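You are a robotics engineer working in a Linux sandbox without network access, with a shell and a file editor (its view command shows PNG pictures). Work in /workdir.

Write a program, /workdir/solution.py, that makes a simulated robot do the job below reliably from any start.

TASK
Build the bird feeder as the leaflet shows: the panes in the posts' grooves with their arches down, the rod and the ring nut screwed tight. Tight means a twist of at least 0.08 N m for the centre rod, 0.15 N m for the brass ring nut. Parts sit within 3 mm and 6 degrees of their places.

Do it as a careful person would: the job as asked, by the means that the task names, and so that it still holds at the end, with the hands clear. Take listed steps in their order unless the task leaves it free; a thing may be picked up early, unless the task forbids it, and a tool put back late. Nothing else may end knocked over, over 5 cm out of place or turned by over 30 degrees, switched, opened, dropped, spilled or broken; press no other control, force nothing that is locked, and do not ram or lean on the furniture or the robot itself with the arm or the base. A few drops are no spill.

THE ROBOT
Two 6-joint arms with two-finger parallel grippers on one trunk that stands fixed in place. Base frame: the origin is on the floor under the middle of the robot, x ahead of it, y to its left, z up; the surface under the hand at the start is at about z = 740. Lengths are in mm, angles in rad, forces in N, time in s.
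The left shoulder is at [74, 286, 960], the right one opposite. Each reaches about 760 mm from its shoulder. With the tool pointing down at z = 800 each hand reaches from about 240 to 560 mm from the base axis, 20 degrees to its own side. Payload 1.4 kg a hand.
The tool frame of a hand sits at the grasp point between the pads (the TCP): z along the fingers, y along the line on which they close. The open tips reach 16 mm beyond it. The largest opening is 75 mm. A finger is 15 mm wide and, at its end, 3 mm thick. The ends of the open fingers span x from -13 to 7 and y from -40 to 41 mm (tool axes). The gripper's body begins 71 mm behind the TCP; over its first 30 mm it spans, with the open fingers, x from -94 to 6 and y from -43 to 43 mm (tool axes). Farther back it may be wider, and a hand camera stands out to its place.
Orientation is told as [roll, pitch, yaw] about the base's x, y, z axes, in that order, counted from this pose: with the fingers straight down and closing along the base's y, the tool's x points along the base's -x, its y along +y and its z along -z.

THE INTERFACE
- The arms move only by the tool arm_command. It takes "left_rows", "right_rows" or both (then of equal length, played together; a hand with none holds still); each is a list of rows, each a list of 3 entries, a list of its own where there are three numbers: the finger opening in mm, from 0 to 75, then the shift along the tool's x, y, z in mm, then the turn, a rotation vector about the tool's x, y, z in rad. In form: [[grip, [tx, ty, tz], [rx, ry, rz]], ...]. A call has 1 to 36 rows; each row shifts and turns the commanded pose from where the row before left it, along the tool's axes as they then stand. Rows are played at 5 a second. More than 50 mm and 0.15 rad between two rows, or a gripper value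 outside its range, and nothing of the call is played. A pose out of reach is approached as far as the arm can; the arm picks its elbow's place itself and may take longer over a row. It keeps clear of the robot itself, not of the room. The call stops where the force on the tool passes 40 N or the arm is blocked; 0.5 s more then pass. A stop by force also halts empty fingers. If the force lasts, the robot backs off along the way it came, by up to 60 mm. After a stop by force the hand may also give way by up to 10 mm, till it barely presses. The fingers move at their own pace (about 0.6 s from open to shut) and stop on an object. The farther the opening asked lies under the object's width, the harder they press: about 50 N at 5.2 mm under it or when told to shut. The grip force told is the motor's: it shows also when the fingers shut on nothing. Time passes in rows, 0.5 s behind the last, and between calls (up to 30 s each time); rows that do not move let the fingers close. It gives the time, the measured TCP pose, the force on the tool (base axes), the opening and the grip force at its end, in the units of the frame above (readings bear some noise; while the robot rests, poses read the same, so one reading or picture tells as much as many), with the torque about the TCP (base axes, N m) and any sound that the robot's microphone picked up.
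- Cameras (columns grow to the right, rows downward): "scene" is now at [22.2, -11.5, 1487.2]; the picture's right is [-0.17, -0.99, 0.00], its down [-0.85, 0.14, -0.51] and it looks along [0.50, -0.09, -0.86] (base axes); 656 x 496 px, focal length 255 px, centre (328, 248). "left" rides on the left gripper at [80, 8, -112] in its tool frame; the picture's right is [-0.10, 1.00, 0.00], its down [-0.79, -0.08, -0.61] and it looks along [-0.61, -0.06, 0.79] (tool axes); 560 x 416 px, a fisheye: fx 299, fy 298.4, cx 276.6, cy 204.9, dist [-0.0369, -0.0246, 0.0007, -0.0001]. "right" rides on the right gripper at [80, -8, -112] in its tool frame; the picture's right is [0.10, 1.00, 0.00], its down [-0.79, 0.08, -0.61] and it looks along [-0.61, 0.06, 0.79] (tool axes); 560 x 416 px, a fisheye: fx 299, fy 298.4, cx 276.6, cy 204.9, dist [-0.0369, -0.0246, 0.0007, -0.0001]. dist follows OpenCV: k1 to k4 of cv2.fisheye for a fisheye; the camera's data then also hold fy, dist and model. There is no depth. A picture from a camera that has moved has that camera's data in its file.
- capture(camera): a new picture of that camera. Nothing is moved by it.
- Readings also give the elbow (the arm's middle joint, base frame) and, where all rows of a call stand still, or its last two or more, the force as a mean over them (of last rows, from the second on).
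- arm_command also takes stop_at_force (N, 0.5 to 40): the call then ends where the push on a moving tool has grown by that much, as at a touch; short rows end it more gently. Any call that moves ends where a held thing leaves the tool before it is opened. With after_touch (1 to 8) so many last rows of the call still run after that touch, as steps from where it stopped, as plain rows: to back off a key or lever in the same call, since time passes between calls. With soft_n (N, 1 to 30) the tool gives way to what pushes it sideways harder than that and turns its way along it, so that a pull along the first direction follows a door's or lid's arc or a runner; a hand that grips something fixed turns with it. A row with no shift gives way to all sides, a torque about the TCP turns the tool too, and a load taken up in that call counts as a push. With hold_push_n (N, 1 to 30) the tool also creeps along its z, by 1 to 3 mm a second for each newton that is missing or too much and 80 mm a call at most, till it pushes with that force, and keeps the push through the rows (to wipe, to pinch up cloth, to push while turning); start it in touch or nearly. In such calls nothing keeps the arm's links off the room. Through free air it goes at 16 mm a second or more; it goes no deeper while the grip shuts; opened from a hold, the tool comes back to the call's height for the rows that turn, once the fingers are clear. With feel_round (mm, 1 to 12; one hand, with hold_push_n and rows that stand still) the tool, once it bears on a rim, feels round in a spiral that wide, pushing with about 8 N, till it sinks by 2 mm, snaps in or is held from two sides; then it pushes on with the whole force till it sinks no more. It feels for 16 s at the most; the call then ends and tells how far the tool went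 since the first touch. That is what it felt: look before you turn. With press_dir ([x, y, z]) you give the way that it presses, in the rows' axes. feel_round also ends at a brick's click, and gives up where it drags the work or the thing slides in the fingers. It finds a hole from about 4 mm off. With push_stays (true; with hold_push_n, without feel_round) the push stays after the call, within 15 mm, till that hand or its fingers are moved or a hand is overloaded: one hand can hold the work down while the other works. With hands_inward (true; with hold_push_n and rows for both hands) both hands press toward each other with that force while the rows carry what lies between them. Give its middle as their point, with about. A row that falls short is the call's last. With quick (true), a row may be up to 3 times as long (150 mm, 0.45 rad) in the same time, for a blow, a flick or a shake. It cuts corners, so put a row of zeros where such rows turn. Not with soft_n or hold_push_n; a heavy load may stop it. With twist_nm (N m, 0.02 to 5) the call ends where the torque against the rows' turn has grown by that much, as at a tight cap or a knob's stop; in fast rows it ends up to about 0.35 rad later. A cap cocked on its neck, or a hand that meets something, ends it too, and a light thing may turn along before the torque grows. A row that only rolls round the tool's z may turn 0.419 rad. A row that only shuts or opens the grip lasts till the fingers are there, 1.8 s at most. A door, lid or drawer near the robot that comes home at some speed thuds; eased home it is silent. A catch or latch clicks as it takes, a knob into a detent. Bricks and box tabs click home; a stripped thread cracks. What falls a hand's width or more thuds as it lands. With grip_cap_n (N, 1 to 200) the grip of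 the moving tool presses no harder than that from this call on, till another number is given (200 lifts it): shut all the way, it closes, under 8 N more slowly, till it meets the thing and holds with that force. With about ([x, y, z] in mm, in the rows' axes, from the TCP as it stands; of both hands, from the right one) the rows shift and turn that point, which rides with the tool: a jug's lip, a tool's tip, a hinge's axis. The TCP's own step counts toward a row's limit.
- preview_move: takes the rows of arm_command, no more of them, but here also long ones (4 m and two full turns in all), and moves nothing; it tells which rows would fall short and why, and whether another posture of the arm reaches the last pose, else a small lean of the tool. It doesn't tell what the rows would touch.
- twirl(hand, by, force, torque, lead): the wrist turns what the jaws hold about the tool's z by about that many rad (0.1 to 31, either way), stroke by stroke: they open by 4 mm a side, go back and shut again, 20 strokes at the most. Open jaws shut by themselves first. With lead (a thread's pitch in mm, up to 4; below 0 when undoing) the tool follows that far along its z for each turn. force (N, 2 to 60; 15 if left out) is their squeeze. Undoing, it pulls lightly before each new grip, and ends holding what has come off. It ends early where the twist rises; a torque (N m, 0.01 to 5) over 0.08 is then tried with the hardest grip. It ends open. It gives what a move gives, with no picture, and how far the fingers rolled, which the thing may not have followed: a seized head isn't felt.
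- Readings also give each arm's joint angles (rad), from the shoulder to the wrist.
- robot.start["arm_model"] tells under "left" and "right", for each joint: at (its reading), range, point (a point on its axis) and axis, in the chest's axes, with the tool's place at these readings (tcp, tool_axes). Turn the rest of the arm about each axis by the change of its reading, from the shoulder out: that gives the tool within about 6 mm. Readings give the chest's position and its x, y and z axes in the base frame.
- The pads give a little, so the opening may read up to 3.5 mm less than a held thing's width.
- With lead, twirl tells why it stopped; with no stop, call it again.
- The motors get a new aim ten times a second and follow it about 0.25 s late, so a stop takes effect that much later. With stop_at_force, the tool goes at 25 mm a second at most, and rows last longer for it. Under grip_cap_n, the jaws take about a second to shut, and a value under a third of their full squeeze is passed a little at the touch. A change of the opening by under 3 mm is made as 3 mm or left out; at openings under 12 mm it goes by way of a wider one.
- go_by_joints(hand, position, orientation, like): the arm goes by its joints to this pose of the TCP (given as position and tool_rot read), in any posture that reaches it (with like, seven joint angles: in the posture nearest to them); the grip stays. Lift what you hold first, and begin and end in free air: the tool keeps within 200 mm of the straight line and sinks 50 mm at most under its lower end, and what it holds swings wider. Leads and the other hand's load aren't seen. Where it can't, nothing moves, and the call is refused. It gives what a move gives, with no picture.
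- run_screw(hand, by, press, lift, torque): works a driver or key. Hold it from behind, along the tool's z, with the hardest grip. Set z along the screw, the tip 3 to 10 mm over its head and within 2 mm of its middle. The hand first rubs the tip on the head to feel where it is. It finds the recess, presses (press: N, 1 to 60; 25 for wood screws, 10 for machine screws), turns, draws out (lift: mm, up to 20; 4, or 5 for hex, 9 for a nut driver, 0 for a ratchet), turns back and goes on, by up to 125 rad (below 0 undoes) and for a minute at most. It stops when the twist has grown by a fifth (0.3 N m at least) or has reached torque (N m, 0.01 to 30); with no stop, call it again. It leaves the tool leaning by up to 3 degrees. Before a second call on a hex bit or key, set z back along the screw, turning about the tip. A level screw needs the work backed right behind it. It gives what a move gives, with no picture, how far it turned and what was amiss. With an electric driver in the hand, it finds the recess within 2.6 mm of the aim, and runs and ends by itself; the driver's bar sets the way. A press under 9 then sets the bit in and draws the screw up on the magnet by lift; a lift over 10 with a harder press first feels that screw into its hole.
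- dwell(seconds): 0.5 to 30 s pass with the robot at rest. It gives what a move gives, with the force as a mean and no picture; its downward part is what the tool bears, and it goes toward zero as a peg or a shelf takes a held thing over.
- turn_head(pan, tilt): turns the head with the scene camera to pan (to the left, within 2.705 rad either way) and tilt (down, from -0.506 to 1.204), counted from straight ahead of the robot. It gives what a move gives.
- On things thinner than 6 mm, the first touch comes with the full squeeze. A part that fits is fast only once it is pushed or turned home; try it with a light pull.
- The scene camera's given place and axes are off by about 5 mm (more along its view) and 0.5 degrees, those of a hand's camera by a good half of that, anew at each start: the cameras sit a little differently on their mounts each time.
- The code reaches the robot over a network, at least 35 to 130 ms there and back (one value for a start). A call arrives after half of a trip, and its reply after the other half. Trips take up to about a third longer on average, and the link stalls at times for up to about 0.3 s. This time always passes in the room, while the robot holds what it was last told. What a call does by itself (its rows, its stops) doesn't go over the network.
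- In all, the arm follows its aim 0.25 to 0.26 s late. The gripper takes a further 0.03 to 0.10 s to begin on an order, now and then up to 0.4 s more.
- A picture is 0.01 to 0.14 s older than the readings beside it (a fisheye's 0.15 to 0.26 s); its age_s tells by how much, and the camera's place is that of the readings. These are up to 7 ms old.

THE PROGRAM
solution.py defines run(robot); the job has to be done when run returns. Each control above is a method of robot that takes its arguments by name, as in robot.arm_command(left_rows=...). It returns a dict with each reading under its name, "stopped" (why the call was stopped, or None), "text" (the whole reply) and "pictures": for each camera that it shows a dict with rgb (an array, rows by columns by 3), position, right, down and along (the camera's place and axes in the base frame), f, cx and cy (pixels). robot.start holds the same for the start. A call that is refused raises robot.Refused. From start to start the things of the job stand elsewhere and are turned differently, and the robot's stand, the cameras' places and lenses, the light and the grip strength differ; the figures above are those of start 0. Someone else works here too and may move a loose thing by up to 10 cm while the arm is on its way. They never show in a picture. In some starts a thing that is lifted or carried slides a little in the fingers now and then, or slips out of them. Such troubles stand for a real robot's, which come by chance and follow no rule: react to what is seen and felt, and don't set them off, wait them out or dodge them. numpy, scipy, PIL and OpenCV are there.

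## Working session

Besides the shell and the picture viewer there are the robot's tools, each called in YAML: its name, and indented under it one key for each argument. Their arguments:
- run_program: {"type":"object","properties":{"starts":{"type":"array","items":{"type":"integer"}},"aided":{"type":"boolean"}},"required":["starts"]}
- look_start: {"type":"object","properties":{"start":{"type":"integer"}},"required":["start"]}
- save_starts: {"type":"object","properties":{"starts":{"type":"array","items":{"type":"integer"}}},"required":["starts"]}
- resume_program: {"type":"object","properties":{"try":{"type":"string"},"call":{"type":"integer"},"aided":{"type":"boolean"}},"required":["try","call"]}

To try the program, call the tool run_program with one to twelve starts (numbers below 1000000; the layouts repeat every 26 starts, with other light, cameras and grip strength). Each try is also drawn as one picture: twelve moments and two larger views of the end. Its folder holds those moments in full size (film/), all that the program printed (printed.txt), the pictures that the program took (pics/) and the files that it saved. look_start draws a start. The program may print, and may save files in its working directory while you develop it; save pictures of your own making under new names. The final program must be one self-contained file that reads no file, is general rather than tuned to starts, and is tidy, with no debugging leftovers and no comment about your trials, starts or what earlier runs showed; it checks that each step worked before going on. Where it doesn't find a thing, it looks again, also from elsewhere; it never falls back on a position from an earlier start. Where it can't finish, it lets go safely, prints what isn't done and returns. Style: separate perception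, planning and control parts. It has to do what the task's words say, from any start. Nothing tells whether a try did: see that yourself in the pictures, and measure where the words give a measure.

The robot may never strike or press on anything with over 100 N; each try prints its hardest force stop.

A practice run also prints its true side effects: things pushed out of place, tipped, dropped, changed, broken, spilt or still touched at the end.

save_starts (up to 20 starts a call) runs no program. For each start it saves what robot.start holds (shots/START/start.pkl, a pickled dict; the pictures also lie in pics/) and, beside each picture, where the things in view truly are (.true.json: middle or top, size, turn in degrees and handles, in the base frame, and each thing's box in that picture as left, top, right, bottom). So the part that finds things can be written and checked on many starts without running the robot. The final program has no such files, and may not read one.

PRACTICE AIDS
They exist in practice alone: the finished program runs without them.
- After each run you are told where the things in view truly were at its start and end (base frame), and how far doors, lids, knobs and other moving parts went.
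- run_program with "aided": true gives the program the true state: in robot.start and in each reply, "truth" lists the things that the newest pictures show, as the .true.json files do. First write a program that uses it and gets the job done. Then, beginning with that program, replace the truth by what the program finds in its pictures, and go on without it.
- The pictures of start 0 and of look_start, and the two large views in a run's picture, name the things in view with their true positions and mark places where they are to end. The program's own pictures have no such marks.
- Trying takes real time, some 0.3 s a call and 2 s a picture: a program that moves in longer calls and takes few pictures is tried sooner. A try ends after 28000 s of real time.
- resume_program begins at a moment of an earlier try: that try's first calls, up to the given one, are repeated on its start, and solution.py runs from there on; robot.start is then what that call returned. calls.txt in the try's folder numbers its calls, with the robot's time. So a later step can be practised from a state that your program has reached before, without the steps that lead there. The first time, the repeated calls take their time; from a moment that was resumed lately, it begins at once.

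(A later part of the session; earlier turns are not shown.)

```bash
cd /workdir; cat src/n_skills.py src/m_drive.py
```

```text
# ======================================================================================================================
# Control: looking, taking and putting down
# ======================================================================================================================

def posture_for(arm, tool):
    q, margin = arm.inverse(tool)
    if margin < 0:
        raise Trouble("out of the %s arm's reach" % arm.name)
    return q


def backed_off(arm, tool):
    """A pose drawn back along the tool's z, as far as the arm's reach allows."""
    tools = np.array([tool @ shift(0, 0, -back) for back in np.linspace(0, BACK_OFF, 8)])
    within = np.r_[True, arm.inverse(tools[1:])[1] > 0.01, False]
    return tools[within.argmin() - 1]


def dipped(tool, gap):
    """A pose in which fingertips that come near the table all but touch it, and so get under a low thing's middle."""
    height = min(carry(tool @ shift(0, side * gap / 2, 0), FINGERTIP)[:, 2].min() for side in SIDES) - TABLE
    return moved_by(tool, -np.clip(height - 1, 0, 2.5) * Z) if height < 5.5 else tool


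class Hands:
    """The skills that move things about."""

    PRESS = 4.0

    def __init__(self, robot):
        self.world = World(robot.start)
        self.driver = Driver(robot, self.world)
        self.rng = np.random.default_rng(0)

    def park(self, arm, heading=1.0):
        goal = folded(arm, heading * arm.side)
        if arm.q[0] > goal[0] + 0.05 or np.abs(arm.q - goal)[1:].max() > 0.05:
            self.driver.go(arm, goal)

    def make_room(self, arm):
        """Parks the other arm; if this one bars its way, it goes first."""
        try:
            self.park(self.world.other(arm))
        except Trouble:
            self.park(arm)
            self.park(self.world.other(arm))

    def ready(self, arm, opening):
        """Sets the opening that an empty hand is to go on with, away from anything that its fingers might catch."""
        if room_for(self.world, arm).clearance(arm, np.tile(arm.q, (6, 1)), np.linspace(arm.gap, opening, 6)).min() < 8:
            self.park(arm)
        self.driver.grips[arm] = min(opening, 75.0)

    def glance(self, arm):
        """A picture of a hand's camera, and the holders and the base that it shows; they correct the arm's errors."""
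        view = self.driver.look(arm.name)
        return view, self.world.take_bearings(view, arm)

    def look_at(self, arm, point, distance, ignoring=(), wish=None, also=()):
        self.driver.go(arm, plan_look(self.world, arm, point, distance, self.rng, wish, ignoring, also))
        return self.glance(arm)

    def look_round(self, arm, thing, distances, steep=False, above=0.0):
        """Looks at a thing, or at what stands on it, from one side after another; yields each view and its marks."""
        sights, ignoring = [], [other for other in self.world.things if other.hangs_on(thing)] + [thing.parent]

        def wish(postures, sight):
            return travel(postures, arm.q) / 1500 + 0.5 * sight[:, 2] + 4 * steep * np.maximum(sight[:, 2] + 0.65, 0) + sum(
                2 * np.exp(-2 * ((sight - before) ** 2).sum(1)) for before in sights)

        self.make_room(arm)
        for distance in distances:
            aim = thing.middle() + above * Z
            view, marks = self.look_at(arm, aim, distance, ignoring, wish)
            sights.append(unit(aim - view.eye()))
            yield view, marks

    def overviews(self):
        """Yields views of the table from one place after another, each with the middle, reach and grain to search."""
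        world = self.world
        for heading, pans in ((1.6, (0.0,)), (0.5, (0.5, -0.5)), (2.3, (0.0,))):
            for arm in world.arms:
                self.park(arm, heading)
            for pan in pans:
                self.driver.turn_head(pan, 1.05)
                yield self.driver.look("scene"), vec(500, 0, TABLE), 1000, 2.5
        for x, y in itertools.product((300, 620), np.linspace(world.sides[0] + 130, world.sides[1] - 130, 5)):
            point = vec(x, y, TABLE)
            with contextlib.suppress(Trouble):
                self.make_room(nearer_arm(world, point))
                yield self.look_at(nearer_arm(world, point), point, 330, world.things)[0], point, 260, 2.0

    def search(self, kinds):
        """Looks over the table till nothing of some kinds is missing; tells whether that came about."""
        for overview in self.overviews():
            survey(self.world, *overview)
            if not set(kinds) & set(missing(self.world)):
                return True
        return False

    def track_down(self, thing):
        """Looks for a thing that may lie anyhow from more and more sides, till its pose is plain; tells if it was found."""
        world, shots, lead = self.world, [], None
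        for distances in ((290, 250), (210, 170, 140), (120, 120, 120)):
            with contextlib.suppress(Trouble):
                distances = np.add(distances, 0.7 * thing.shape.radius)
                for view, _ in self.look_round(nearer_arm(world, thing.middle()), thing, distances, True):
                    shots.append(Shot(world, view, thing))
            lead = recover(world, shots, thing, self.rng) if shots else None
            if len(shots) > 3 and lead is not None and lead > 20:
                break
        return lead is not None

    def find(self, thing, arm=None):
        """Makes sure where a thing is; one that isn't there any more is forgotten."""
        world, size = self.world, thing.shape.radius
        arm = arm or nearer_arm(world, thing.middle())
        for view, marks in self.look_round(arm, thing, () if thing.astray else (160 + size, 220 + size, 260 + size)):
            if thing in marks or (thing.parent and world.measure(view, thing)) or rediscover(world, view, thing):
                return
        if thing.kind is not BASE:
            if self.track_down(thing):
                return
            world.forget(thing)
        raise Trouble("the %s isn't where it was" % thing.name)

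    def inspect(self, things):
        """Looks at the feeder from all round, and gives those of some things that didn't show in their places."""
        shares = {thing: [] for thing in things}
        for arm in self.world.arms:
            with contextlib.suppress(Trouble):
                for view, _ in self.look_round(arm, self.world.base, (270, 270, 270), above=70):
                    for thing in things:
                        seen = self.world.try_fit(view, thing)
                        shares[thing] += [seen.share * (seen.surprise < 40)] * (seen.count > 25)
        return [thing for thing in things if max(shares[thing], default=1) < 0.5]

    def close_on(self, hold, thing):
        """Brings a hand to a thing, with a last look from close by, and shuts it."""
        world, driver, arm = self.world, self.driver, hold.arm
        self.ready(arm, hold.width + TAKE_GAP)
        driver.go(arm, posture_for(arm, hold.tool(thing, BACK_OFF)))
        view, marks = self.glance(arm)
        least = max(0.45 - 0.12 * thing.misses, 0.2)
        if thing not in marks and not world.measure(view, thing, least) and not world.holder(thing):
            self.distrust(thing)
            raise Trouble("the %s wasn't seen in front of the fingers" % thing.name)
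        try:
            driver.glide_freely(arm, hold.tool(thing, 0.6 * BACK_OFF))
            tool = hold.tool(thing)
            driver.glide(arm, moved_by(tool, -hold.press * Z) if hold.press else dipped(tool, driver.grips[arm]), 8)
            driver.grip(arm, 0, thing.kind.squeeze)
            if not -5 < arm.gap - hold.width < (10 if hold.rough else 3) or arm.gap < 0.8:
                raise Trouble("the fingers shut to %.0f mm on the %s" % (arm.gap, thing.name))
        except Trouble:
            self.distrust(thing)
            self.let_go(arm, max(hold.width, arm.gap))
            raise

    def distrust(self, thing):
        """Takes in that a thing was missed; a part that is missed again and again may lie anyhow."""
        self.world.estimate.doubt(thing, (5, 5, 5, 0.03, 0.03, 0.03))
        thing.misses += 1
        often = thing.misses % 3 == 0 if self.world.holder(thing) else thing.misses > 1
        thing.astray |= often and thing.kind in SEATS

    def let_go(self, arm, width, gap=LEAVE_GAP):
        self.driver.grip(arm, width + gap)
        self.driver.glide(arm, backed_off(arm, arm.tool.world()))

    def check_held(self, arm):
        """Measures how the thing sits in a hand."""
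        view, _ = self.glance(arm)
        return self.world.measure_held(view, arm.held)

    def pull_out(self, arm, high):
        """Pulls what a hand holds up out of its holder; if it doesn't come, it is left there."""
        thing, low = arm.held, arm.tool.world()
        with contextlib.suppress(Trouble):
            self.driver.glide(arm, high, 8)
        if not arm.held:
            raise Trouble("the %s slipped out of the fingers" % thing.name)
        if (arm.tool.world() - low)[2, 3] < thing.depth - 12:
            with contextlib.suppress(Trouble):
                self.driver.glide(arm, low, 8)
            thing.misses += 1
            self.release(arm, thing.world(), True)
            raise Trouble("the %s is stuck" % thing.name)

    def take(self, hold, thing):
        arm = hold.arm
        self.make_room(arm)
        self.close_on(hold, thing)
        self.world.grasped(hold, thing)
        high = moved_by(arm.tool.world(), (thing.depth + LIFT) * Z)
        if thing.depth > 15:
            self.pull_out(arm, high)
        self.driver.glide_freely(arm, high, 8)
        self.check_held(arm)

    def hand_over(self, giver, posture, hold):
        thing, width = giver.held, giver.gap + 1
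        self.make_room(giver)
        self.driver.go(giver, posture)
        self.close_on(hold, thing)
        giver.held = None
        self.world.grasped(hold, thing)
        self.let_go(giver, width)
        self.check_held(hold.arm)

    def put_down(self, arm, t):
        thing = arm.held
        self.make_room(arm)
        self.driver.go(arm, posture_for(arm, moved_by(t, 25 * Z) @ inv(thing.t)))
        self.driver.glide(arm, moved_by(t, -1.5 * Z) @ inv(thing.t), 6)
        self.release(arm, t, thing.kind.apart(t, thing.kind.settled(t))[1] > 0.1)

    def release(self, arm, t, astray):
        """Leaves what a hand holds at a pose; astray tells that it may not stay so."""
        thing, arm.held = arm.held, None
        self.world.lay(thing, t, 2.5, 0.05)
        thing.astray |= astray
        self.let_go(arm, arm.gap + 1, 14)

    def draw(self, arm, thing, start, way):
        """Draws a thing over the table: with the part that an arm holds, or with its fingertips, which press down."""
        world, driver, before = self.world, self.driver, thing.middle()
        push, sink = (0 * Z, 0 * Z) if arm.held else (-self.PRESS * Z, -TIPS_OVER * Z)
        self.make_room(arm)
        if not arm.held:
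            self.ready(arm, 0)
            driver.grip(arm, 0, 20.0)
        driver.go(arm, posture_for(arm, moved_by(start, 30 * Z)))
        world.measure(self.glance(arm)[0], thing)
        start = moved_by(start, (thing.middle() - before) * (1, 1, 0) + sink)
        driver.glide_freely(arm, moved_by(start, 10 * Z), 8)
        try:
            driver.glide(arm, start, 6)
            driver.glide(arm, start, 6, push / 2)
            driver.glide(arm, moved_by(start, way), 8, push)
        finally:
            world.lay(thing, moved_by(thing.world(), 0.8 * way), 25.0, 0.5)
            thing.astray = True
        driver.glide(arm, moved_by(arm.tool.world(), 45 * Z - 5 * unit(way)), 8)

    def drag(self, hold, way):
        """Slides the base through some poses; the soft arm is led on by as much as it lags."""
        world, driver, arm, base = self.world, self.driver, hold.arm, self.world.base
        self.make_room(arm)
        self.close_on(hold, base)
        grasp = relative(arm.tool, base)
        postures = arm.inverse(way @ grasp)[0]
        try:
            driver.follow(arm, postures, 8)
            for _ in range(5):
                lag = offset(arm.tool.world() @ inv(grasp), way[-1])
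                aim = driver.aims[arm] + 0.8 * (postures[-1] - arm.q)
                if (norm(lag[:2]) < 3 and abs(lag[5]) < 0.02) or arm.room(aim) < 0 or np.abs(aim - arm.q).max() > 0.3:
                    break
                driver.play(arm, np.linspace(driver.aims[arm], aim, 5)[1:])
        finally:
            t = arm.tool.world() @ inv(grasp)
            world.lay(base, flat(*t[:2, 3], TABLE, yaw_of(t)), 4.0, 0.05)
        driver.play(arm, np.linspace(driver.aims[arm], arm.q, 4)[1:])
        self.let_go(arm, hold.width)


# ======================================================================================================================
# Control: playing paths as rows
# ======================================================================================================================

class Driver:
    """Moves the arms along paths of postures and keeps track of what they were last told."""

    DRAG = vec(3, 5, 2.4, 2.2, 1.5, 1) / 1000

    def __init__(self, robot, world):
        self.robot, self.world = robot, world
        self.aims = {arm: arm.q.copy() for arm in world.arms}
        self.grips = {arm: 75.0 for arm in world.arms}
        self.reply = robot.start

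    def _rows(self, arm, postures):
        rows, before = [], self.aims[arm]
        for q in postures:
            for count in itertools.count(1):
                stops = np.linspace(before, q, count + 1)
                tools = arm.forward(stops, nominal=True)
                ways = np.array([offset(a, b) for a, b in zip(tools, tools[1:])])
                if (np.linalg.norm(ways.reshape(-1, 2, 3), axis=2) < (49.5, 0.149)).all():
                    break
            rows += [(stop, [self.grips[arm], way[:3].tolist(), way[3:].tolist()]) for stop, way in zip(stops[1:], ways)]
            before = q
        return rows

    def play(self, arm, postures, **options):
        """Plays postures, one to a row; raises Trouble if the arm was stopped or could not follow."""
        rows = self._rows(arm, postures)
        for begin in range(0, len(rows), 36):
            stops, part = zip(*rows[begin:begin + 36])
            try:
                load, self.reply = arm.held, self.robot.arm_command(**{arm.name + "_rows": list(part)}, **options)
            except self.robot.Refused as refusal:
                raise Trouble("a move was refused: %s" % refusal) from refusal
            self.world.read(self.reply)
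            self.aims[arm] = stops[-1]
            short = re.search("out of reach|would meet[^.\n]*", self.reply["text"])
            cause = self.reply["stopped"] or (short and short.group()) or (load is not arm.held and "it lost its load")
            if cause:
                self.aims[arm] = arm.q.copy()
                raise Trouble("the %s arm stopped: %s" % (arm.name, cause))

    def _finish(self, arm, postures):
        """Plays a path through free air and comes to rest; what the arm then lags beyond its friction is an offset."""
        lead = self._led(arm, postures, 1.0)[-1] - postures[-1]
        self.play(arm, np.vstack([postures, postures[-1], postures[-1]]))
        self.aims[arm] = arm.q + np.clip(self.aims[arm] - arm.q, lead - 0.6 * self.DRAG, lead + 0.6 * self.DRAG)

    def go(self, arm, goal, without=()):
        """Goes to a posture by a clear route; an arm that is stopped goes a little way back."""
        room = room_for(self.world, arm, without)
        gap = arm.gap if arm.held else max(arm.gap, self.grips[arm])
        legs = plan_route(room, arm, self.aims[arm], goal, gap, load_of(arm))
        rows = np.vstack([paced(arm, postures, np.clip(10 + 2.2 * clear, 12, 46)) for postures, clear in legs])
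        try:
            self._finish(arm, rows)
        except Trouble:
            self.play(arm, rows[:travel(rows, arm.q).argmin()][::-1][:4])
            raise

    def _led(self, arm, postures, gain=6.0):
        """Postures to ask for so that the joints, which lag by their friction, go through the given ones."""
        steps = np.diff(np.vstack([arm.q, postures]), axis=0)
        lead, led = np.clip(self.aims[arm] - arm.q, -self.DRAG, self.DRAG), []
        for q, change in zip(postures, steps):
            lead = np.clip(lead + gain * change, -self.DRAG, self.DRAG)
            led.append(q + lead)
        return np.array(led)

    def follow(self, arm, postures, top, push=None, **options):
        """Goes along a dense path of postures, pushing with some force on what is in the way."""
        rows = self._led(arm, paced(arm, postures, top))
        if push is not None:
            rows += [arm.jacobian(q).T @ np.r_[push / 1000, 0, 0, 0] / arm.STIFFNESS for q in rows]
        self.play(arm, np.vstack([rows, rows[-1]]), **options)

    def glide(self, arm, goal, top=20.0, push=None):
        """Takes the tool straight to a pose."""
        self.follow(arm, straight(arm, arm.tool.world(), goal), top, push)

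    def glide_freely(self, arm, goal, top=20.0):
        """Glides through free air; by as much as the arm misses the pose, this move and later ones are put right."""
        for _ in range(2):
            postures = straight(arm, arm.tool.world(), goal)
            self.follow(arm, postures, top)
            self.aims[arm] = self.aims[arm] + 0.7 * (arm.q - postures[-1])
            if norm((arm.tool.world() - goal)[:3, 3]) < 4:
                return

    def sink(self, arm, tools, wind_up=0.0):
        """Goes through tool poses, one to a row, with each joint led the way it turns as the tool sinks.

        wind_up, one for each row, first sets the joints back, so that all come to the end from that side.
        """
        postures, margins = arm.inverse(tools)
        if margins.min() < -0.01:
            raise Trouble("out of the %s arm's reach" % arm.name)
        sense = np.where(np.linalg.solve(arm.jacobian(postures[-1]), np.r_[-Z, 0, 0, 0]) < -1e-4, -1, 1)
        rows = postures + sense * (self.DRAG - np.reshape(wind_up, (-1, 1)) * (self.DRAG + 0.008))
        self.play(arm, np.vstack([rows, rows[-1]]))

    def grip(self, arm, opening, force=200.0):
        self.grips[arm] = float(np.clip(opening, 0, 75))
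        self.play(arm, [self.aims[arm]], grip_cap_n=force)

    def twist(self, arm):
        """The torque that works against a hand that turns clockwise, as seen from above."""
        return self.reply[arm.name + "_moment"][2]

    def turn_head(self, pan, tilt):
        self.world.read(self.robot.turn_head(pan=pan, tilt=tilt))

    def look(self, name):
        return self.world.view(name, self.robot.capture(camera=name)["pictures"][name])
```

```bash
cd /workdir; cat src/f_world.py; cat src/i_route.py
```

```text
class Thing(Node):
    """A part or a holder. It has to be lifted by depth to come free; seat is its place once it is built in.

    One that is astray may lie in any pose; one that is started has been turned onto its thread. misses counts how
    often the fingers have failed on it.
    """

    def __init__(self, kind, t, parent=None, depth=0.0):
        super().__init__(t, parent, kind.shape, kind.name)
        self.kind, self.depth, self.seat, self.astray, self.started, self.misses = kind, depth, None, False, False, 0

    def middle(self):
        return carry(self.world(), self.shape.middle)


class World:
    """The robot and the things as far as they are known, and how pictures improve on that."""

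    SLACK = vec(0.15, 0.15, 0.15, 0.001, 0.001, 0.001)
    PLAY = vec(0.6, 0.6, 0.6, 0.0025, 0.0025, 0.0025)
    SLIP = vec(7, 0.3, 7, 0.02, 0.2, 0.02)
    NUDGE = vec(4, 4, 0.5, 0, 0, 0.03)
    ASTRAY = vec(10, 10, 10, 0.04, 0.04, 0.04)

    def __init__(self, start):
        self.estimate, self.things, self.zones, self.sides = Estimate(), [], [], None
        self.refuted, self.knocks = [], []
        self.left, self.right = self.arms = [Arm(name, start) for name in ("left", "right")]
        self.plate = Node(pose(), None, plate_shape(), "plate")
        self.head = Node(camera_pose(start["pictures"]["scene"]))
        self.head_camera = Node(pose(), self.head)
        self.estimate.doubt(self.head_camera, (5, 5, 8, 0.009, 0.009, 0.009))
        for arm in self.arms:
            self.doubt_links(arm)
            self.estimate.doubt(arm.tool, self.PLAY)
            self.estimate.doubt(arm.camera, (2.2, 2.2, 2.2, 0.004, 0.004, 0.004))
            view = self.view(arm.name, start["pictures"][arm.name])
            for finger in arm.fingers:
                self.measure(view, finger)

    def doubt_links(self, arm, share=1.0):
        for i, (link, axis) in enumerate(zip(arm.links, arm.axes)):
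            turns = (0.003 if i else 0.013) + 0.03 * np.abs(axis)
            self.estimate.doubt(link, share * np.r_[(0.5, 0.5, 0.5) if i else (6, 4, 2), turns])

    def read(self, reply):
        for arm in self.arms:
            before = arm.q
            arm.read(reply)
            moved = np.abs(arm.q - before).max()
            if moved > 0.003:
                self.estimate.fade(arm.tool, arm.nominal[6], 0.85 * math.exp(-moved / 0.4), self.PLAY)
            if arm.held and arm.gap < 0.45 * arm.pinch:
                self.lose(arm.held)

    def view(self, name, picture):
        if name == "scene":
            self.head.t = camera_pose(picture)
            return View(picture, self.head_camera)
        return View(picture, (self.left if name == "left" else self.right).camera)

    def other(self, arm):
        return self.left if arm is self.right else self.right

    def holder(self, thing):
        return next((arm for arm in self.arms if arm.held is thing), None)

    def of_kind(self, *kinds):
        return [thing for thing in self.things if thing.kind in kinds]

    @property
    def base(self):
        return self.of_kind(BASE)[0]

    def lay(self, thing, t, spread, twist):
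        """Takes a thing to lie at pose t, give or take a level shift and a turn round the upright."""
        thing.t, thing.parent, thing.depth = t, None, 0.0
        level = pose(thing.shape.middle, t[:3, :3].T)
        self.estimate.doubt(thing, (spread, spread, 0.1, 0.001, 0.001, twist), True, level)
        if t[2, 2] < 0.9:
            self.estimate.doubt(thing, (0.3, 0.3, 0.3, 0.03, 0.01, 0.03), axes=pose(thing.shape.middle))

    def lose(self, thing):
        """Takes a thing to have fallen straight down till it met something."""
        for arm in self.arms:
            arm.held = None if arm.held is thing else arm.held
        falls = moved_by(thing.world(), np.outer(np.arange(0, thing.middle()[2] - TABLE + 8, 4), -Z))
        gaps = still_room(self, [thing]).gaps_over_table(thing.shape, falls)
        self.lay(thing, falls[np.argmax(gaps < -2)], 40.0, 1.0)
        thing.astray = True
        self.knocks.append(thing.middle())

    def forget(self, thing):
        self.things.remove(thing)
        self.refuted.append((thing.kind, thing.middle()))

    def stand(self, thing, holder, t, depth, lean=0.02):
        """Takes a thing to stand in a holder, with some play; a post stands upright on its shoulder."""
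        thing.t, thing.parent, thing.depth = t, holder, depth
        lean, twist = (0.002, 0.06) if thing.kind is POST and holder.kind is BASE else (lean, 0.03)
        self.estimate.doubt(thing, (0.7, 0.7, 0.4, lean, lean, twist), True)

    def grasped(self, hold, thing):
        """Takes in that a hand has shut on a thing: the pads have centred it and turned it square to them."""
        self.estimate.rehang(thing, hold.arm.tool)
        slip = offset(hold.grasp, inv(thing.t)) * (1, 0, 1, 0, 1, 0)
        thing.t = inv(hold.grasp @ step(slip))
        self.estimate.doubt(thing, (1.2, 0.6, 1.2, 0.02, 0.04, 0.03), True, inv(thing.t))
        hold.arm.held, hold.arm.pinch, thing.started = thing, hold.arm.gap, False

    def free_seats(self, kind):
        return [seat for seat in SEATS[kind] if not any(thing.seat is seat for thing in self.things)]

    def unseat(self, thing):
        """Takes in that a thing is out of its seat; what it held or has to pass has to be built in anew, too."""
        seat, thing.seat = thing.seat, None
        for other in self.of_kind(*{POST: (PANE, FRAME), PANE: (FRAME,)}.get(thing.kind, ())):
            if other.seat is not None and norm((other.seat - seat)[:2, 3]) < 70:
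                other.seat = None

    def misfit(self, thing, seat):
        """How far the middle of a thing is from where it belongs in a seat, and how far it leans."""
        t = inv(seat) @ relative(thing, self.base)
        return carry(t, thing.shape.middle) - thing.shape.middle, angle_between(t[:3, 2], Z)

    def sits(self, thing, seat):
        way, lean = self.misfit(thing, seat)
        return norm(way) < 2.7 and lean < 0.09 and thing.kind.apart(self.base.world() @ seat, thing.world())[1] < 0.3

    def unsure(self, node, reference=None):
        """How far a node may be from where it is thought to be."""
        return math.sqrt(np.linalg.eigvalsh(self.estimate.spread(node, reference)[:3, :3])[-1])

    def solids(self):
        return self.things + [self.plate] + self.left.body + self.right.body

    def blinds(self):
        """All that may hide a thing from a camera."""
        return [node for node in self.solids() if node.name != "camera"]

    def try_fit(self, view, thing, extra=0.0, start=None):
        """Fits a thing in a view, within what is known of it and an extra covariance: gives a Sighting.

        With start, a pose at which it already lies on its edges, there is no wide search.
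        """
        others = self.blinds()
        before = self.estimate.spread(thing, view.node) + np.diag(self.SLACK ** 2) + extra
        belief = Belief(thing, before)
        reach, twist = pixel_doubt(view, thing, before)
        if start is not None:
            thing.t, reach = start, 0
        elif reach > 4:
            turns = np.linspace(-twist, twist, 2 * int(twist / 0.03) + 1) if twist > 0.03 else (0.0,)
            slide_into_place(view, thing, belief, others, min(round(reach), 36), turns)
        trace = fit(view, thing, belief, others, (7, 5, 3, 2) if reach > 8 else (4, 3, 2))
        shares, t, change = (trace.share(), trace.fair_share()), thing.t, offset(belief.mean, thing.t)
        thing.t = belief.mean
        return Sighting(len(trace.points), *shares, change @ belief.weight @ change, reach, t,
                        (thing, view.node, before, change, belief.covariance))

    def rival(self, view, thing, poses):
        """Which of some other poses of a thing suits a view best: by how much better than its own, and as fitted."""
        t, sightings = thing.t, []
        for each in [t, *poses]:
            thing.t = each
            sightings.append(self.try_fit(view, thing, np.diag(self.SLACK ** 2) * 20, each))
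        thing.t = t
        best = max(sightings[1:], key=worth)
        return (worth(best) - worth(sightings[0])) * (best.share > 0.5), best.t

    def measure(self, view, thing, least=0.5, wider=None, axes=None, start=None):
        """Improves the estimate by a thing's edges in a view; tells whether the thing was seen.

        With wider, a spread along and round its axes or those of a pose in its frame, it may have moved unnoticed.
        """
        seen = self.try_fit(view, thing, start=start)
        if wider is not None and seen.count > 20 and (seen.fair < 0.65 or seen.surprise > 20):
            root = (np.eye(6) if axes is None else adjoint(axes)) * wider
            moved = self.try_fit(view, thing, root @ root.T)
            better = moved.fair > seen.fair + (-0.03 if seen.surprise > 20 else 0.2)
            if better and moved.count >= 25 and moved.share > max(least, 0.5) and moved.surprise < 30:
                self.estimate.doubt(thing, wider, axes=axes)
                seen = moved
        if seen.share < least or seen.surprise > 40:
            return False
        self.estimate.learn(*seen.result)
        return True

    def measure_held(self, view, thing):
        """Measures a thing that may have turned in the fingers, or slid down between them."""
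        if self.try_fit(view, thing).fair < 0.72:
            down = unit(thing.parent.world()[2, :3] * (-1, 0, -1))
            gain, t = self.rival(view, thing, moved_by(thing.t, np.outer(range(3, 22, 3), down)))
            if gain > (16 if thing.kind is ROD else 12):
                thing.t = t
                self.estimate.doubt(thing, 0.3 * self.SLIP, axes=inv(t))
        return self.measure(view, thing, 0.4, self.SLIP, inv(thing.t))

    def take_bearings(self, view, arm):
        """Corrects an arm's errors by the firm things that its camera shows; gives those."""
        marks = self.of_kind(BASE)
        if marks and not self.measure(view, marks[0], wider=self.NUDGE):
            seen = self.try_fit(view, marks[0], np.diag(self.ASTRAY ** 2))
            if seen.count > 150 and seen.share > 0.75:
                self.doubt_links(arm, 0.5)
                self.estimate.doubt(marks[0], self.NUDGE)
            if seen.count <= 150 or seen.share <= 0.75 or not self.measure(view, marks[0]):
                marks = []
        marks += [thing for thing in self.of_kind(FRAME, ROOF) if thing.seat is not None and self.measure(view, thing, 0.6)]
        for holder in sorted(self.of_kind(PERCH_BLOCK, *STOCK), key=lambda thing: -len(thing.shape.edges)):
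            seen = self.try_fit(view, holder)
            plain = seen.share > 0.6 if seen.reach < 8 else seen.share > 0.8 and (seen.count > 90 or marks)
            if plain and seen.surprise < 25:
                self.estimate.learn(*seen.result)
                marks.append(holder)
        return marks


Sighting = collections.namedtuple("Sighting", "count share fair surprise reach t result")


def worth(sighting):
    """How much a fit speaks for a pose, counted in edge points."""
    return 50 * sighting.fair + sighting.share * (sighting.count + 6) - sighting.count / 2


def pixel_doubt(view, thing, covariance):
    """How far, in pixels, a thing may show from where it is expected, and how far turned."""
    t, middle = thing.world(), thing.shape.middle
    sight = carry(inv(t), view.eye()) - middle
    moves = adjoint(pose(-middle))
    covariance = moves @ covariance @ moves.T
    across = np.eye(3) - np.outer(unit(sight), unit(sight))
    slide = math.sqrt(np.linalg.eigvalsh(across @ covariance[:3, :3] @ across)[-1])
    twist = math.sqrt(unit(sight) @ covariance[3:, 3:] @ unit(sight))
    return 3 * slide * view.focal[0] / norm(sight), min(3 * twist, 0.3)


# ======================================================================================================================
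# Planning: clearance, routes and places to look from
# ======================================================================================================================

class Trouble(Exception):
    """Something did not go as planned; the step has to be thought out anew."""


class Room:
    """The obstacles as they stand at one moment, over the table."""

    FAR = 25.0

    def __init__(self, nodes):
        self.nodes = nodes
        self.backs = inv_all(np.array([node.world() for node in nodes]))
        self.lows = np.array([node.shape.low for node in nodes])[:, None]
        self.highs = np.array([node.shape.high for node in nodes])[:, None]

    def gaps(self, shape, poses):
        """How far a shape keeps from the obstacles at each of some poses, up to FAR."""
        middles = poses[:, :3, :3] @ shape.middle + poses[:, :3, 3]
        local = middles @ self.backs[:, :3, :3].transpose(0, 2, 1) + self.backs[:, None, :3, 3]
        near = np.linalg.norm(local - np.clip(local, self.lows, self.highs), axis=-1) < shape.radius + self.FAR
        least, beads = np.full(len(poses), self.FAR), shape.beads
        for m in np.flatnonzero(near.any(1)):
            rows = np.flatnonzero(near[m] & (least > -3))
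            t = self.backs[m] @ poses[rows]
            points = beads[:, :3] @ t[:, :3, :3].transpose(0, 2, 1) + t[:, None, :3, 3]
            reach = self.FAR + beads[:, 3].max()
            row, bead = np.nonzero(((points > self.lows[m] - reach) & (points < self.highs[m] + reach)).all(-1))
            if len(row):
                np.minimum.at(least, rows[row], self.nodes[m].shape.distance(points[row, bead]) - beads[bead, 3])
        return least

    def gaps_over_table(self, shape, poses):
        heights = (poses[:, 2, :3] @ shape.corners.T).min(1) + poses[:, 2, 3] - TABLE
        return np.minimum(heights - 1, self.gaps(shape, poses))

    def clearance(self, arm, postures, gap, load=None):
        """How far an arm keeps from everything in each posture; load is a held shape and its pose in the tool."""
        frames = arm.frames(postures)
        tool = frames[6]
        hand = hand_parts(arm, tool, gap) + ([(load[0], tool @ load[1])] if load else [])
        limbs = [(arm.joints[i].shape, frames[i]) for i in (1, 2, 3)]
        least = np.min([self.gaps_over_table(shape, poses) for shape, poses in hand + limbs], 0)
        upper_arm, back = Room([Node(pose(), None, arm.joints[1].shape)]), inv_all(frames[1])
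        return np.min([least] + [upper_arm.gaps(shape, back @ poses) for shape, poses in hand], 0)


def hand_parts(arm, tools, gap):
    """The shapes of a hand and their poses, for an array of tool poses and one opening or one for each."""
    parts = [(arm.tool.shape, tools), (arm.case.shape, tools)]
    for finger, side in zip(arm.fingers, (1, -1)):
        poses = tools.copy()
        poses[:, :3, 3] += side * np.reshape(gap, (-1, 1)) / 2 * tools[:, :3, 1]
        parts.append((finger.shape, poses))
    return parts


def room_for(world, arm, without=()):
    """What an arm has to keep clear of."""
    nodes = world.solids() + world.zones
    return Room([n for n in nodes if not n.hangs_on(arm.links[0]) and not any(n is other for other in without)])


def load_of(arm):
    return arm.held and (arm.held.shape, arm.held.t)


def travel(a, b):
    """A measure, in mm, of the way between postures."""
    return np.linalg.norm((a - b) * (380, 380, 380, 300, 300, 280), axis=-1)


def folded(arm, heading):
    """A posture with the hand drawn in, high up and pointing down."""
    return vec(-arm.side * heading, 0.0, 1.55, 1.35, PI / 2, 0.0)


def via_postures(arm, ends, rng):
    """Postures that may lead round obstacles between two others."""
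    postures = []
    for q in ends:
        t = arm.forward(q)
        inward = unit((arm.foot - t[:3, 3]) * (1, 1, 0))
        ways = [Z, Z + 0.8 * inward, -t[:3, 2], inward + 0.3 * Z]
        poses = moved_by(t, [way * length for way in ways for length in (35, 90, 170)])
        raised, room = arm.inverse(poses, 2)
        postures += list(raised[room > 0.02]) + [folded(arm, -arm.side * q[0])]
        postures += [q - vec(0, back, 0, 0, 0, 0) for back in (0.2, 0.45)]
    blend = ends[0] + rng.uniform(-0.1, 1.1, (24, 1)) * (ends[1] - ends[0])
    postures += list(blend + rng.normal((0, -0.35, 0, 0, 0, 0), (0.2, 0.2, 0.3, 0.3, 0.25, 0.4), (24, 6)))
    postures = np.array(postures)
    return postures[arm.room(postures) > 0.02]


def way_out(room, arm, q, gap, load):
    """A short, straight path from a posture to where there is more room, and the clearance along it."""
    t, paths = arm.forward(q), []
    for way in (Z, -t[:3, 2], Z + 0.6 * unit((arm.foot - t[:3, 3]) * (1, 1, 0))):
        postures = np.vstack([q, arm.inverse(moved_by(t, np.outer(np.arange(8, 130, 8), unit(way))), 3)[0]])
        clear, smooth = room.clearance(arm, postures, gap, load), np.r_[True, travel(postures[1:], postures[:-1]) < 60]
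        good = smooth & (clear > min(clear[0] - 1.5, 8)) & (arm.room(postures) >= min(arm.room(q), 0.02))
        worth = np.where(np.logical_and.accumulate(good), np.minimum(clear, 19) - 0.15 * np.arange(len(clear)), -np.inf)
        paths.append((worth.max(), postures[:worth.argmax() + 1], clear[:worth.argmax() + 1]))
    return max(paths, key=first)[1:]


def plan_route(room, arm, start, goal, gap, load):
    """A clear route from one posture to another: legs, each a dense path of postures and the clearance along it."""

    def leg(a, b, margin, ends):
        postures = np.linspace(a, b, int(travel(a, b) / 14) + 2)
        clear = room.clearance(arm, postures, gap, load)
        needed = np.minimum(margin, np.min([at - 1.5 + 0.008 * margin * travel(postures, q) for q, at in ends], 0))
        return (postures, clear) if (clear >= needed).all() else None

    direct = leg(start, goal, 18, zip((start, goal), room.clearance(arm, np.array([start, goal]), gap, load)))
    if direct:
        return [direct]
    out, back = (way_out(room, arm, q, gap, load) for q in (start, goal))
    ends = [(postures[-1], clear[-1]) for postures, clear in (out, back)]
    for seed, margin in enumerate((18, 10, 4, 2)):
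        vias = via_postures(arm, [q for q, _ in ends], np.random.default_rng(seed))
        nodes = np.vstack([q for q, _ in ends] + [vias[room.clearance(arm, vias, gap, load) > margin / 2]])
        costs, legs = travel(nodes[:, None], nodes) + 100, {}
        while len(legs) < 60 + 30 * seed:
            total, before = dijkstra(costs, indices=1, return_predecessors=True)
            if total[0] > 1e5:
                break
            chain = [0]
            while chain[-1] != 1:
                chain.append(before[chain[-1]])
            for a, b in zip(chain, chain[1:]):
                if (a, b) not in legs:
                    legs[a, b] = leg(nodes[a], nodes[b], margin, ends)
                if legs[a, b] is None:
                    costs[a, b] = costs[b, a] = 1e6
                    break
            else:
                route = [out] + [legs[pair] for pair in zip(chain, chain[1:])] + [(back[0][::-1], back[1][::-1])]
                return [each for each in route if len(each[0]) > 1]
    raise Trouble("no clear way for the %s arm" % arm.name)


def paced(arm, postures, top):
    """The postures, a row apart, that run along a dense path from rest to rest, at up to top mm a row."""
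    tools = arm.forward(postures, nominal=True)
    turns = np.linalg.norm(np.diff(tools[:, :3, :3], axis=0), axis=(1, 2)) / math.sqrt(2)
    way = np.r_[0, np.cumsum(np.maximum(np.linalg.norm(np.diff(tools[:, :3, 3], axis=0), axis=1), 330 * turns) + 1e-6)]
    s = np.linspace(0, way[-1], 200)
    top = np.interp(s, way, np.broadcast_to(top, way.shape))
    speed = np.sqrt((top[None] ** 2 + 30 * np.abs(s[:, None] - s)).min(1))
    speed = np.minimum(speed, np.sqrt(30 * np.minimum(s, way[-1] - s) + 25))
    time = np.r_[0, np.cumsum(np.diff(s) * 2 / (speed[1:] + speed[:-1]))]
    at = np.interp(np.linspace(0, time[-1], int(time[-1]) + 2)[1:], time, s)
    return np.stack([np.interp(at, way, column) for column in postures.T], 1)


def straight(arm, a, b):
    """The dense path of postures that takes the tool straight from pose a to pose b."""
    way = offset(a, b)
    count = int(max(norm(way[:3]) / 8, norm(way[3:]) / 0.04)) + 2
    postures, room = arm.inverse([a @ step(way * share) for share in np.linspace(0, 1, count)])
    if room[1:].min() < -0.01:
        raise Trouble("out of the %s arm's reach" % arm.name)
    return postures


def first_clear(order, check, batch=24, most=400):
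    """The first of some candidates, given by their indices, that passes a check made in batches; or None."""
    for begin in range(0, min(len(order), most), batch):
        chosen = order[begin:begin + batch]
        passed = check(chosen)
        if passed.any():
            return chosen[passed.argmax()]
    return None


def plan_look(world, arm, point, distance, rng, wish=None, ignoring=(), also=()):
    """A posture from which the hand's camera sees a point, ignoring some things that may hide it.

    wish gives the cost of postures and lines of sight; also lists further nodes to keep clear of.
    """
    count = 1000
    heading = math.atan2(*(point - arm.foot)[1::-1])
    yaws, leans, rolls = rng.uniform((-1.7, -0.35, -0.7), (1.7, 1.0, 0.7), (count, 3)).T
    turns = Rotation.from_euler("ZYX", np.c_[heading + yaws, -leans, rolls]).as_matrix() @ TOOL_DOWN
    sight = turns @ arm.camera.t[:3, :3] @ unit(vec(0, -0.3, 1))
    distances = distance * (1 + rng.uniform(0, 1, (count, 1)) ** 2)
    eyes = point - sight * distances
    tools = np.tile(pose(), (count, 1, 1))
    tools[:, :3, :3], tools[:, :3, 3] = turns, eyes - turns @ arm.camera.t[:3, 3]
    postures, room = arm.inverse(tools, 2)
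    cost = distances[:, 0] / distance + (wish(postures, sight) if wish else travel(postures, arm.q) / 800 + sight[:, 2])
    space = room_for(world, arm)
    blinds = [node for node in space.nodes if node.name != "zone" and not any(node is other for other in ignoring)]
    space = Room(space.nodes + list(also))

    def check(chosen):
        clear = space.clearance(arm, postures[chosen], 75, load_of(arm)) > 20
        for node in blinds:
            back = inv(node.world())
            near = carry(back, point + (eyes[chosen] - point) * 0.1)
            if in_front(node.shape, carry(back, point), carry(back, eyes[chosen])):
                clear &= [not node.shape.hides(a, b[None])[0] for a, b in zip(near, carry(back, eyes[chosen]))]
        return clear

    order = np.flatnonzero(room > 0.08)
    best = first_clear(order[np.argsort(cost[order])], check)
    if best is None:
        raise Trouble("no place to look from for the %s arm" % arm.name)
    return postures[best]
```

```bash
cd /workdir; for r in runs/034_start*; do echo "== $r"; grep -v "^$" $r/printed.txt | cut -c1-160 | head -30; done; cat tmp/lg.sh; cat tmp/dev.py
```

```text
== runs/034_start44
Trying again: the pane doesn't sit in its place
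Trying again: the pane doesn't sit in its place
Trying again: the pane doesn't sit in its place
Trying again: the pane doesn't sit in its place
Trying again: the right arm stopped: stopped in row 6 (right hand): the held thing left th
Trying again: the right arm stopped: stopped in row 4 (right hand): the held thing left th
A post has been knocked out of its place.
A post has been knocked out of its place.
Trying again: the pane wasn't seen in front of the fingers
Trying again: the pane wasn't seen in front of the fingers
Trying again: the pane wasn't seen in front of the fingers
Trying again: the pane wasn't seen in front of the fingers
Trying again: the post wasn't seen in front of the fingers
A post has been knocked out of its place.
A post has been knocked out of its place.
Trying again: the fingers shut to 0 mm on the pane
Trying again: the pane slipped out of the fingers
A post has been knocked out of its place.
Trying again: the left arm stopped: stopped in row 4 (left hand): the held thing left the 
Trying again: the frame wasn't seen in front of the fingers
calls 2287 sim 4636 wait 11141 cpu 380
== runs/034_start45
calls 1006 sim 1944 wait 6070 cpu 98
== runs/034_start52
Trying again: the perch sticks on its way down
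Trying again: the perch doesn't show as it is thought to be held
calls 1032 sim 2098 wait 6228 cpu 105
== runs/034_start54
calls 1047 sim 1985 wait 5940 cpu 90
== runs/034_start55
Trying again: the fingers shut to 0 mm on the perch
Trying again: the fingers shut to 0 mm on the perch
Trying again: the fingers shut to 4 mm on the perch
Trying again: the fingers shut to 4 mm on the perch
Trying again: the fingers shut to 4 mm on the perch
calls 1035 sim 1981 wait 5688 cpu 135
== runs/034_start59
Trying again: the perch wasn't seen in front of the fingers
Trying again: the fingers shut to 0 mm on the perch
Trying again: the left arm stopped: out of reach
calls 1292 sim 2401 wait 7203 cpu 131
== runs/034_start62
Trying again: the right arm stopped: out of reach
Trying again: the right arm stopped: out of reach
Trying again: the pane pushes a post aside
Trying again: the fingers shut to 0 mm on the perch
Trying again: the fingers shut to 0 mm on the perch
calls 1169 sim 2301 wait 6772 cpu 128
== runs/034_start63
calls 906 sim 1868 wait 5236 cpu 81
== runs/034_start64
Trying again: the base wasn't seen in front of the fingers
Trying again: the pane is stuck
Trying again: the pane is stuck
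Trying again: the pane is stuck
Trying again: the pane is stuck
Trying again: the pane is stuck
Trying again: the pane is stuck
Trying again: the fingers shut to 0 mm on the pane
<run_path>.Trouble: the pane is stuck ['1 x pane']
calls 680 sim 1378 wait 3144 cpu 79
== runs/034_start66
Trying again: the right arm stopped: stopped in row 7 (right hand): the held thing left th
Trying again: the right arm stopped: out of reach
Trying again: the right arm stopped: out of reach
Trying again: the left arm stopped: stopped in row 10 (left hand): the held thing left the
A post has been knocked out of its place.
A post has been knocked out of its place.
A pane has been knocked out of its place.
Trying again: the fingers shut to 0 mm on the pane
Trying again: the left arm stopped: stopped in row 1 (left hand): the held thing left the 
Trying again: the fingers shut to 0 mm on the pane
Trying again: the left arm stopped: stopped in row 3 (left hand): the held thing left the 
Trying again: the left arm stopped: stopped in row 2 (left hand): the held thing left the 
Trying again: the fingers shut to 0 mm on the pane
Trying again: the fingers shut to 0 mm on the pane
<run_path>.Trouble: the right arm stopped: out of reach ['1 x pane']
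calls 1161 sim 2310 wait 5408 cpu 176
== runs/034_start68
Trying again: the rod doesn't get tight
Trying again: the rod doesn't get tight
Trying again: the rod doesn't get tight
Trying again: the perch wasn't seen in front of the fingers
Trying again: the perch wasn't seen in front of the fingers
calls 1370 sim 3022 wait 7756 cpu 128
== runs/034_start69
Trying again: the rod doesn't get tight
Trying again: the rod doesn't get tight
Trying again: the right arm stopped: out of reach
Trying again: the post doesn't go in
Trying again: the post doesn't go in
Trying again: the right arm stopped: out of reach
calls 1473 sim 3643 wait 10715 cpu 115
#!/bin/bash
# lg.sh RUN FROM TO [extra exclude]
awk -v a=$2 -v b=$3 '$1+0>=a && $1+0<=b' /workdir/runs/$1/dev.txt | grep -v "fit \(post rack\|pane rack\|perch block\|rod block\)\|glide off" | grep -v "${4:-XXXX}" | sed -E 's/^ *([0-9]+) +[0-9.]+ +/\1 /; s/ +/ /g; s/\[ /[/g; s/\.( |\])/\1/g' | cut -c1-120
# ---- development tail: logging, overlays, checkpoints
import traceback,json,sys
LOG=open('dev.txt','w'); DEPTH=[0]; REC=[None]
def log(*a):
    r=REC[0]; print(f'{r.n:4d} {r.t:6.1f}',' '*DEPTH[0],*a,file=LOG,flush=True)
def short(x):
    if isinstance(x,(Arm,Thing,Kind)): return x.name
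    if isinstance(x,Hold): return f'{x.arm.name}{x.grasp[:3,3].round()}z{x.grasp[:3,2].round(2)}'
    if isinstance(x,np.ndarray): return str(x[:3,3].round(1)) if x.shape==(4,4) else str(x.round(2)) if x.size<=6 else f'<{len(x)}>'
    if isinstance(x,(float,np.floating)): return f'{x:.2f}'
    if isinstance(x,(tuple,list)): return '('+','.join(map(short,x))+')'
    if isinstance(x,(int,str,bool,np.bool_,type(None))): return str(x)
    return '.'
def traced(cls,name,after=None):
    f=getattr(cls,name)
    def g(self,*a,**k):
        log(name,*map(short,a)); DEPTH[0]+=1
        try: r=f(self,*a,**k)
        except Trouble as e:
            if not getattr(e,'told',0): log('TROUBLE',e); e.told=1
            raise
        except Exception as e:
            if not getattr(e,'told',0): log('BUG',traceback.format_exc()); print('BUG',repr(e)); e.told=1
            raise
        finally: DEPTH[0]-=1
        if after: after(self,r,*a)
        return r
    g.__name__=name; setattr(cls,name,g)
os.makedirs('dv',exist_ok=True)
def flush_view():
    if not CUR: return
    im,n=CUR.pop(); cv2.imwrite(f'dv/{n:04d}.jpg',im,[cv2.IMWRITE_JPEG_QUALITY,88])
CUR=[]
_look=Driver.look
def look(self,name):
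    flush_view(); v=_look(self,name); im=cv2.resize(v.rgb.astype(np.uint8)[:,:,::-1],None,fx=1.5,fy=1.5,interpolation=cv2.INTER_CUBIC); CUR.append((im,REC[0].n)); return v
Driver.look=look
_try=World.try_fit
def try_fit(self,view,thing,extra=0.,start=None):
    r=_try(self,view,thing,extra,start)
    if REC[0].n and not QUIET:
        old=thing.t; d=r.result[3]; thing.t=old@step(d); tr=Trace(view,thing,self.blinds()); tr.search(2)
        if r.count>(40 if thing.kind.shape.colour=='wood' else 0):
            log(f' fit{"+" if np.ndim(extra) else ""} {thing.name} {"S" if view.node is self.head_camera else "L" if view.node is self.left.camera else "R"} n{r.count} sh{r.share:.2f}/{r.fair:.2f} su{r.surprise:.0f} d{d[:3].round(1)}{(d[3:]*1000).round()}')
        if CUR:
            for u,o in zip(tr.pixels,(np.abs(tr.misfit())<1)&(tr.strength>0)): cv2.circle(CUR[0][0],tuple(np.rint(((u+.5)*1.5-.5)*16).astype(int)),12,((0,255,0) if r.share>.45 else (0,255,255)) if o else (0,0,255),-1,cv2.LINE_AA,4)
        thing.t=old
    return r
World.try_fit=try_fit
QUIET=[]; _rival=World.rival
def rival(self,view,thing,poses):
    QUIET.append(1)
    try: r=_rival(self,view,thing,poses)
    finally: QUIET.pop()
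    if r[0]>5: log(' rival',thing.name,round(r[0]),offset(thing.t,r[1]).round(2))
    return r
World.rival=rival
def globs():
    g={}
    for k,v in globals().items():
        if isinstance(v,Kind): g[id(v)]=(k,); g[id(v.shape)]=(k,'shape')
    for k,v in SEATS.items():
        for i,s in enumerate(v): g[id(s)]=(g[id(k)][0],i)
    return g
def save(job,tag):
    g=globs(); g[id(job.driver.robot)]=('robot',)
    class P(pickle.Pickler):
        def persistent_id(s,o):
            if isinstance(o,type) and o.__module__==Job.__module__: return ('cls',o.__name__)
            return g.get(id(o))
    r=job.driver.reply; job.driver.reply=None
    with open(f'cp{REC[0].n:04d}.pkl','wb') as f: P(f).dump(job)
    job.driver.reply=r; log('CHECKPOINT',tag)
_insist=Job.insist
def insist(self,action,*a):
    n=sum(t.seat is not None for t in self.world.things); k=self.due()[:1] if action.__name__=='advance' else a
    _insist(self,action,*a); save(self,k[0].name if k else 'step')
Job.insist=insist
def upgrade(job):
    W=job.world; W.__dict__.setdefault('refuted',[]); W.plate.shape=plate_shape()
    for a in W.arms: a.__dict__.setdefault('pinch',a.gap)
    for t in W.things: t.__dict__.setdefault("astray",False); t.__dict__.setdefault("started",False); t.__dict__.setdefault("misses",0)
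    W.__dict__.setdefault('knocks',[]); job.__dict__.setdefault('misfits',0); job.__dict__.setdefault('put_off',collections.Counter())
    if W.sides is not None: W.zones[0].shape=zone_shape((300,W.sides[0]-VERGE,TABLE),(1200,-1500,950))
    job.hands.__dict__.setdefault('misses',collections.Counter())
    return job
def restore(path,robot):
    class U(pickle.Unpickler):
        def persistent_load(s,k):
            if k[0]=='robot': return robot
            if k[0]=='cls': return globals()[k[1]]
            o=globals()[k[0]]
            return o if len(k)==1 else o.shape if k[1]=='shape' else SEATS[o][k[1]]
    return U(open(path,'rb')).load()
def st(arm,d): return f'{arm.name} tcp{arm.tool.world()[:3,3].round(1)} gap{arm.gap:.1f}'
def err(s): h=s.height(); e=s.error(h); return f'h {h:.1f} err{e[:2].round(2)}{(e[3:]*1000).round()} bias{s.bias[:3].round(1)}'
for n in 'search find track_down close_on take hand_over draw put_down drag let_go'.split(): traced(Hands,n)
for n in 'approach align probe stir descend run_in_grooves sound leave'.split(): traced(Fitter,n,lambda s,r,*a: log(' ->',short(r),err(s)))
for n in 'start tighten'.split(): traced(Screwer,n)
_stroke=Screwer.stroke
def stroke(self,hold,postures):
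    r=_stroke(self,hold,postures); log('stroke',len(postures),'twist',round(r,3),'base yaw',round(yaw_of(self.world.base.t),3),'z',round(self.thing.t[2,3]-self.seat[2,3],1)); return r
Screwer.stroke=stroke
for n in 'begin place_base bring install review advance'.split(): traced(Job,n)
_glide=Driver.glide
def glide(self,arm,goal,*a,**k):
    _glide(self,arm,goal,*a,**k); t=arm.tool.world(); log(' glide off',(t[:3,3]-goal[:3,3]).round(1),(rotvec(t[:3,:3]@goal[:3,:3].T)*1000).round())
Driver.glide=glide
_grip=Driver.grip
def grip(self,arm,*a,**k):
    M=self.reply and self.reply[arm.name+'_moment']; w=arm.tool.world(); _grip(self,arm,*a,**k); log(' grip',short(a),st(arm,self),'F',self.reply[arm.name+'_grip_force'],'M',M and M[2],self.reply[arm.name+'_moment'][2],'spring',round(-rotvec(arm.tool.world()[:3,:3]@w[:3,:3].T)[2]*10,2))
Driver.grip=grip
_likely=likely_poses
def likely_poses(world,shots,thing,rng):
    tr=_likely(world,shots,thing,rng); m,sh,t=tr[0]; r=REC[0]
    lead=m-max([o for o,_,e in tr if np.greater(thing.kind.apart(t,e),(6,.3)).any()],default=0)
    log(' LIKELY',thing.name,len(shots),'shots share %.2f merit %.0f lead %.0f'%(sh,m,lead),carry(t,thing.shape.middle).round(),t[2,:3].round(2))
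    ims=[]
    for s in shots:
        im=s.view.rgb[...,::-1].astype(np.uint8); im=cv2.resize(im,None,fx=1.4,fy=1.4,interpolation=cv2.INTER_CUBIC)
        d=Node(t,None,thing.shape); x=Trace(s.view,d,s.blinds+[d]); x.search(2)
        for u,o in zip(x.pixels,x.hits()): cv2.circle(im,tuple(np.rint(((u+.5)*1.4-.5)*16).astype(int)),12,(0,255,0) if o else (0,0,255),-1,cv2.LINE_AA,4)
        c=(np.clip(np.rint(s.view.project(carry(t,thing.shape.middle))-130).astype(int),0,s.view.size-260)*1.4).astype(int)
        ims.append(im[c[1]:c[1]+363,c[0]:c[0]+363][::-1,::-1])
    ims+=[ims[0]*0]*(-len(ims)%4); cv2.imwrite(f'dv/lost{r.n:04d}.jpg',np.vstack([np.hstack(ims[i:i+4]) for i in range(0,len(ims),4)]))
    return tr
def start_job(robot):
    REC[0]=robot=Recorder(robot)
    if robot.start.get('time',0)>0 or 'arm_model' not in robot.start:
        path,n=[l.split() for l in open('/workdir/tmp/resume.txt') if l.split()[0].split('start')[1]==os.getcwd().split('start')[1].split('_')[0]][0]; robot.n=int(n)
        return upgrade(restore(f'/workdir/runs/{path}/cp{int(n):04d}.pkl',robot)),True
    return Job(robot),False
def run(robot):
    job,resumed=start_job(robot)
    try: script(job,resumed)
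    except Exception:
        s=traceback.format_exc(); log(s); print(s.strip().splitlines()[-1],job.undone()[:1])
        try: save(job,'failed')
        except Exception: pass
    try: _insist(job,job.clear_hands)
    except Exception: s=traceback.format_exc(); log(s); print('clear:',s.strip().splitlines()[-1])
    flush_view(); r=REC[0]; print('calls',r.n,'sim',round(r.t),'wait',round(r.wait),'cpu',round(time.process_time()))

traced(Hands,'inspect',lambda s,r,*a: log(' INSPECT ->',short(r)))
traced(Fitter,'check_hold',lambda s,r,*a: log(' SHOWN',s.thing.name,round(s.shown,2)))
_park=Hands.park
def park(self,arm,*a):
    if sys._getframe(1).f_code.co_name=='ready': log('READY parks',arm.name)
    return _park(self,arm,*a)
Hands.park=park
```

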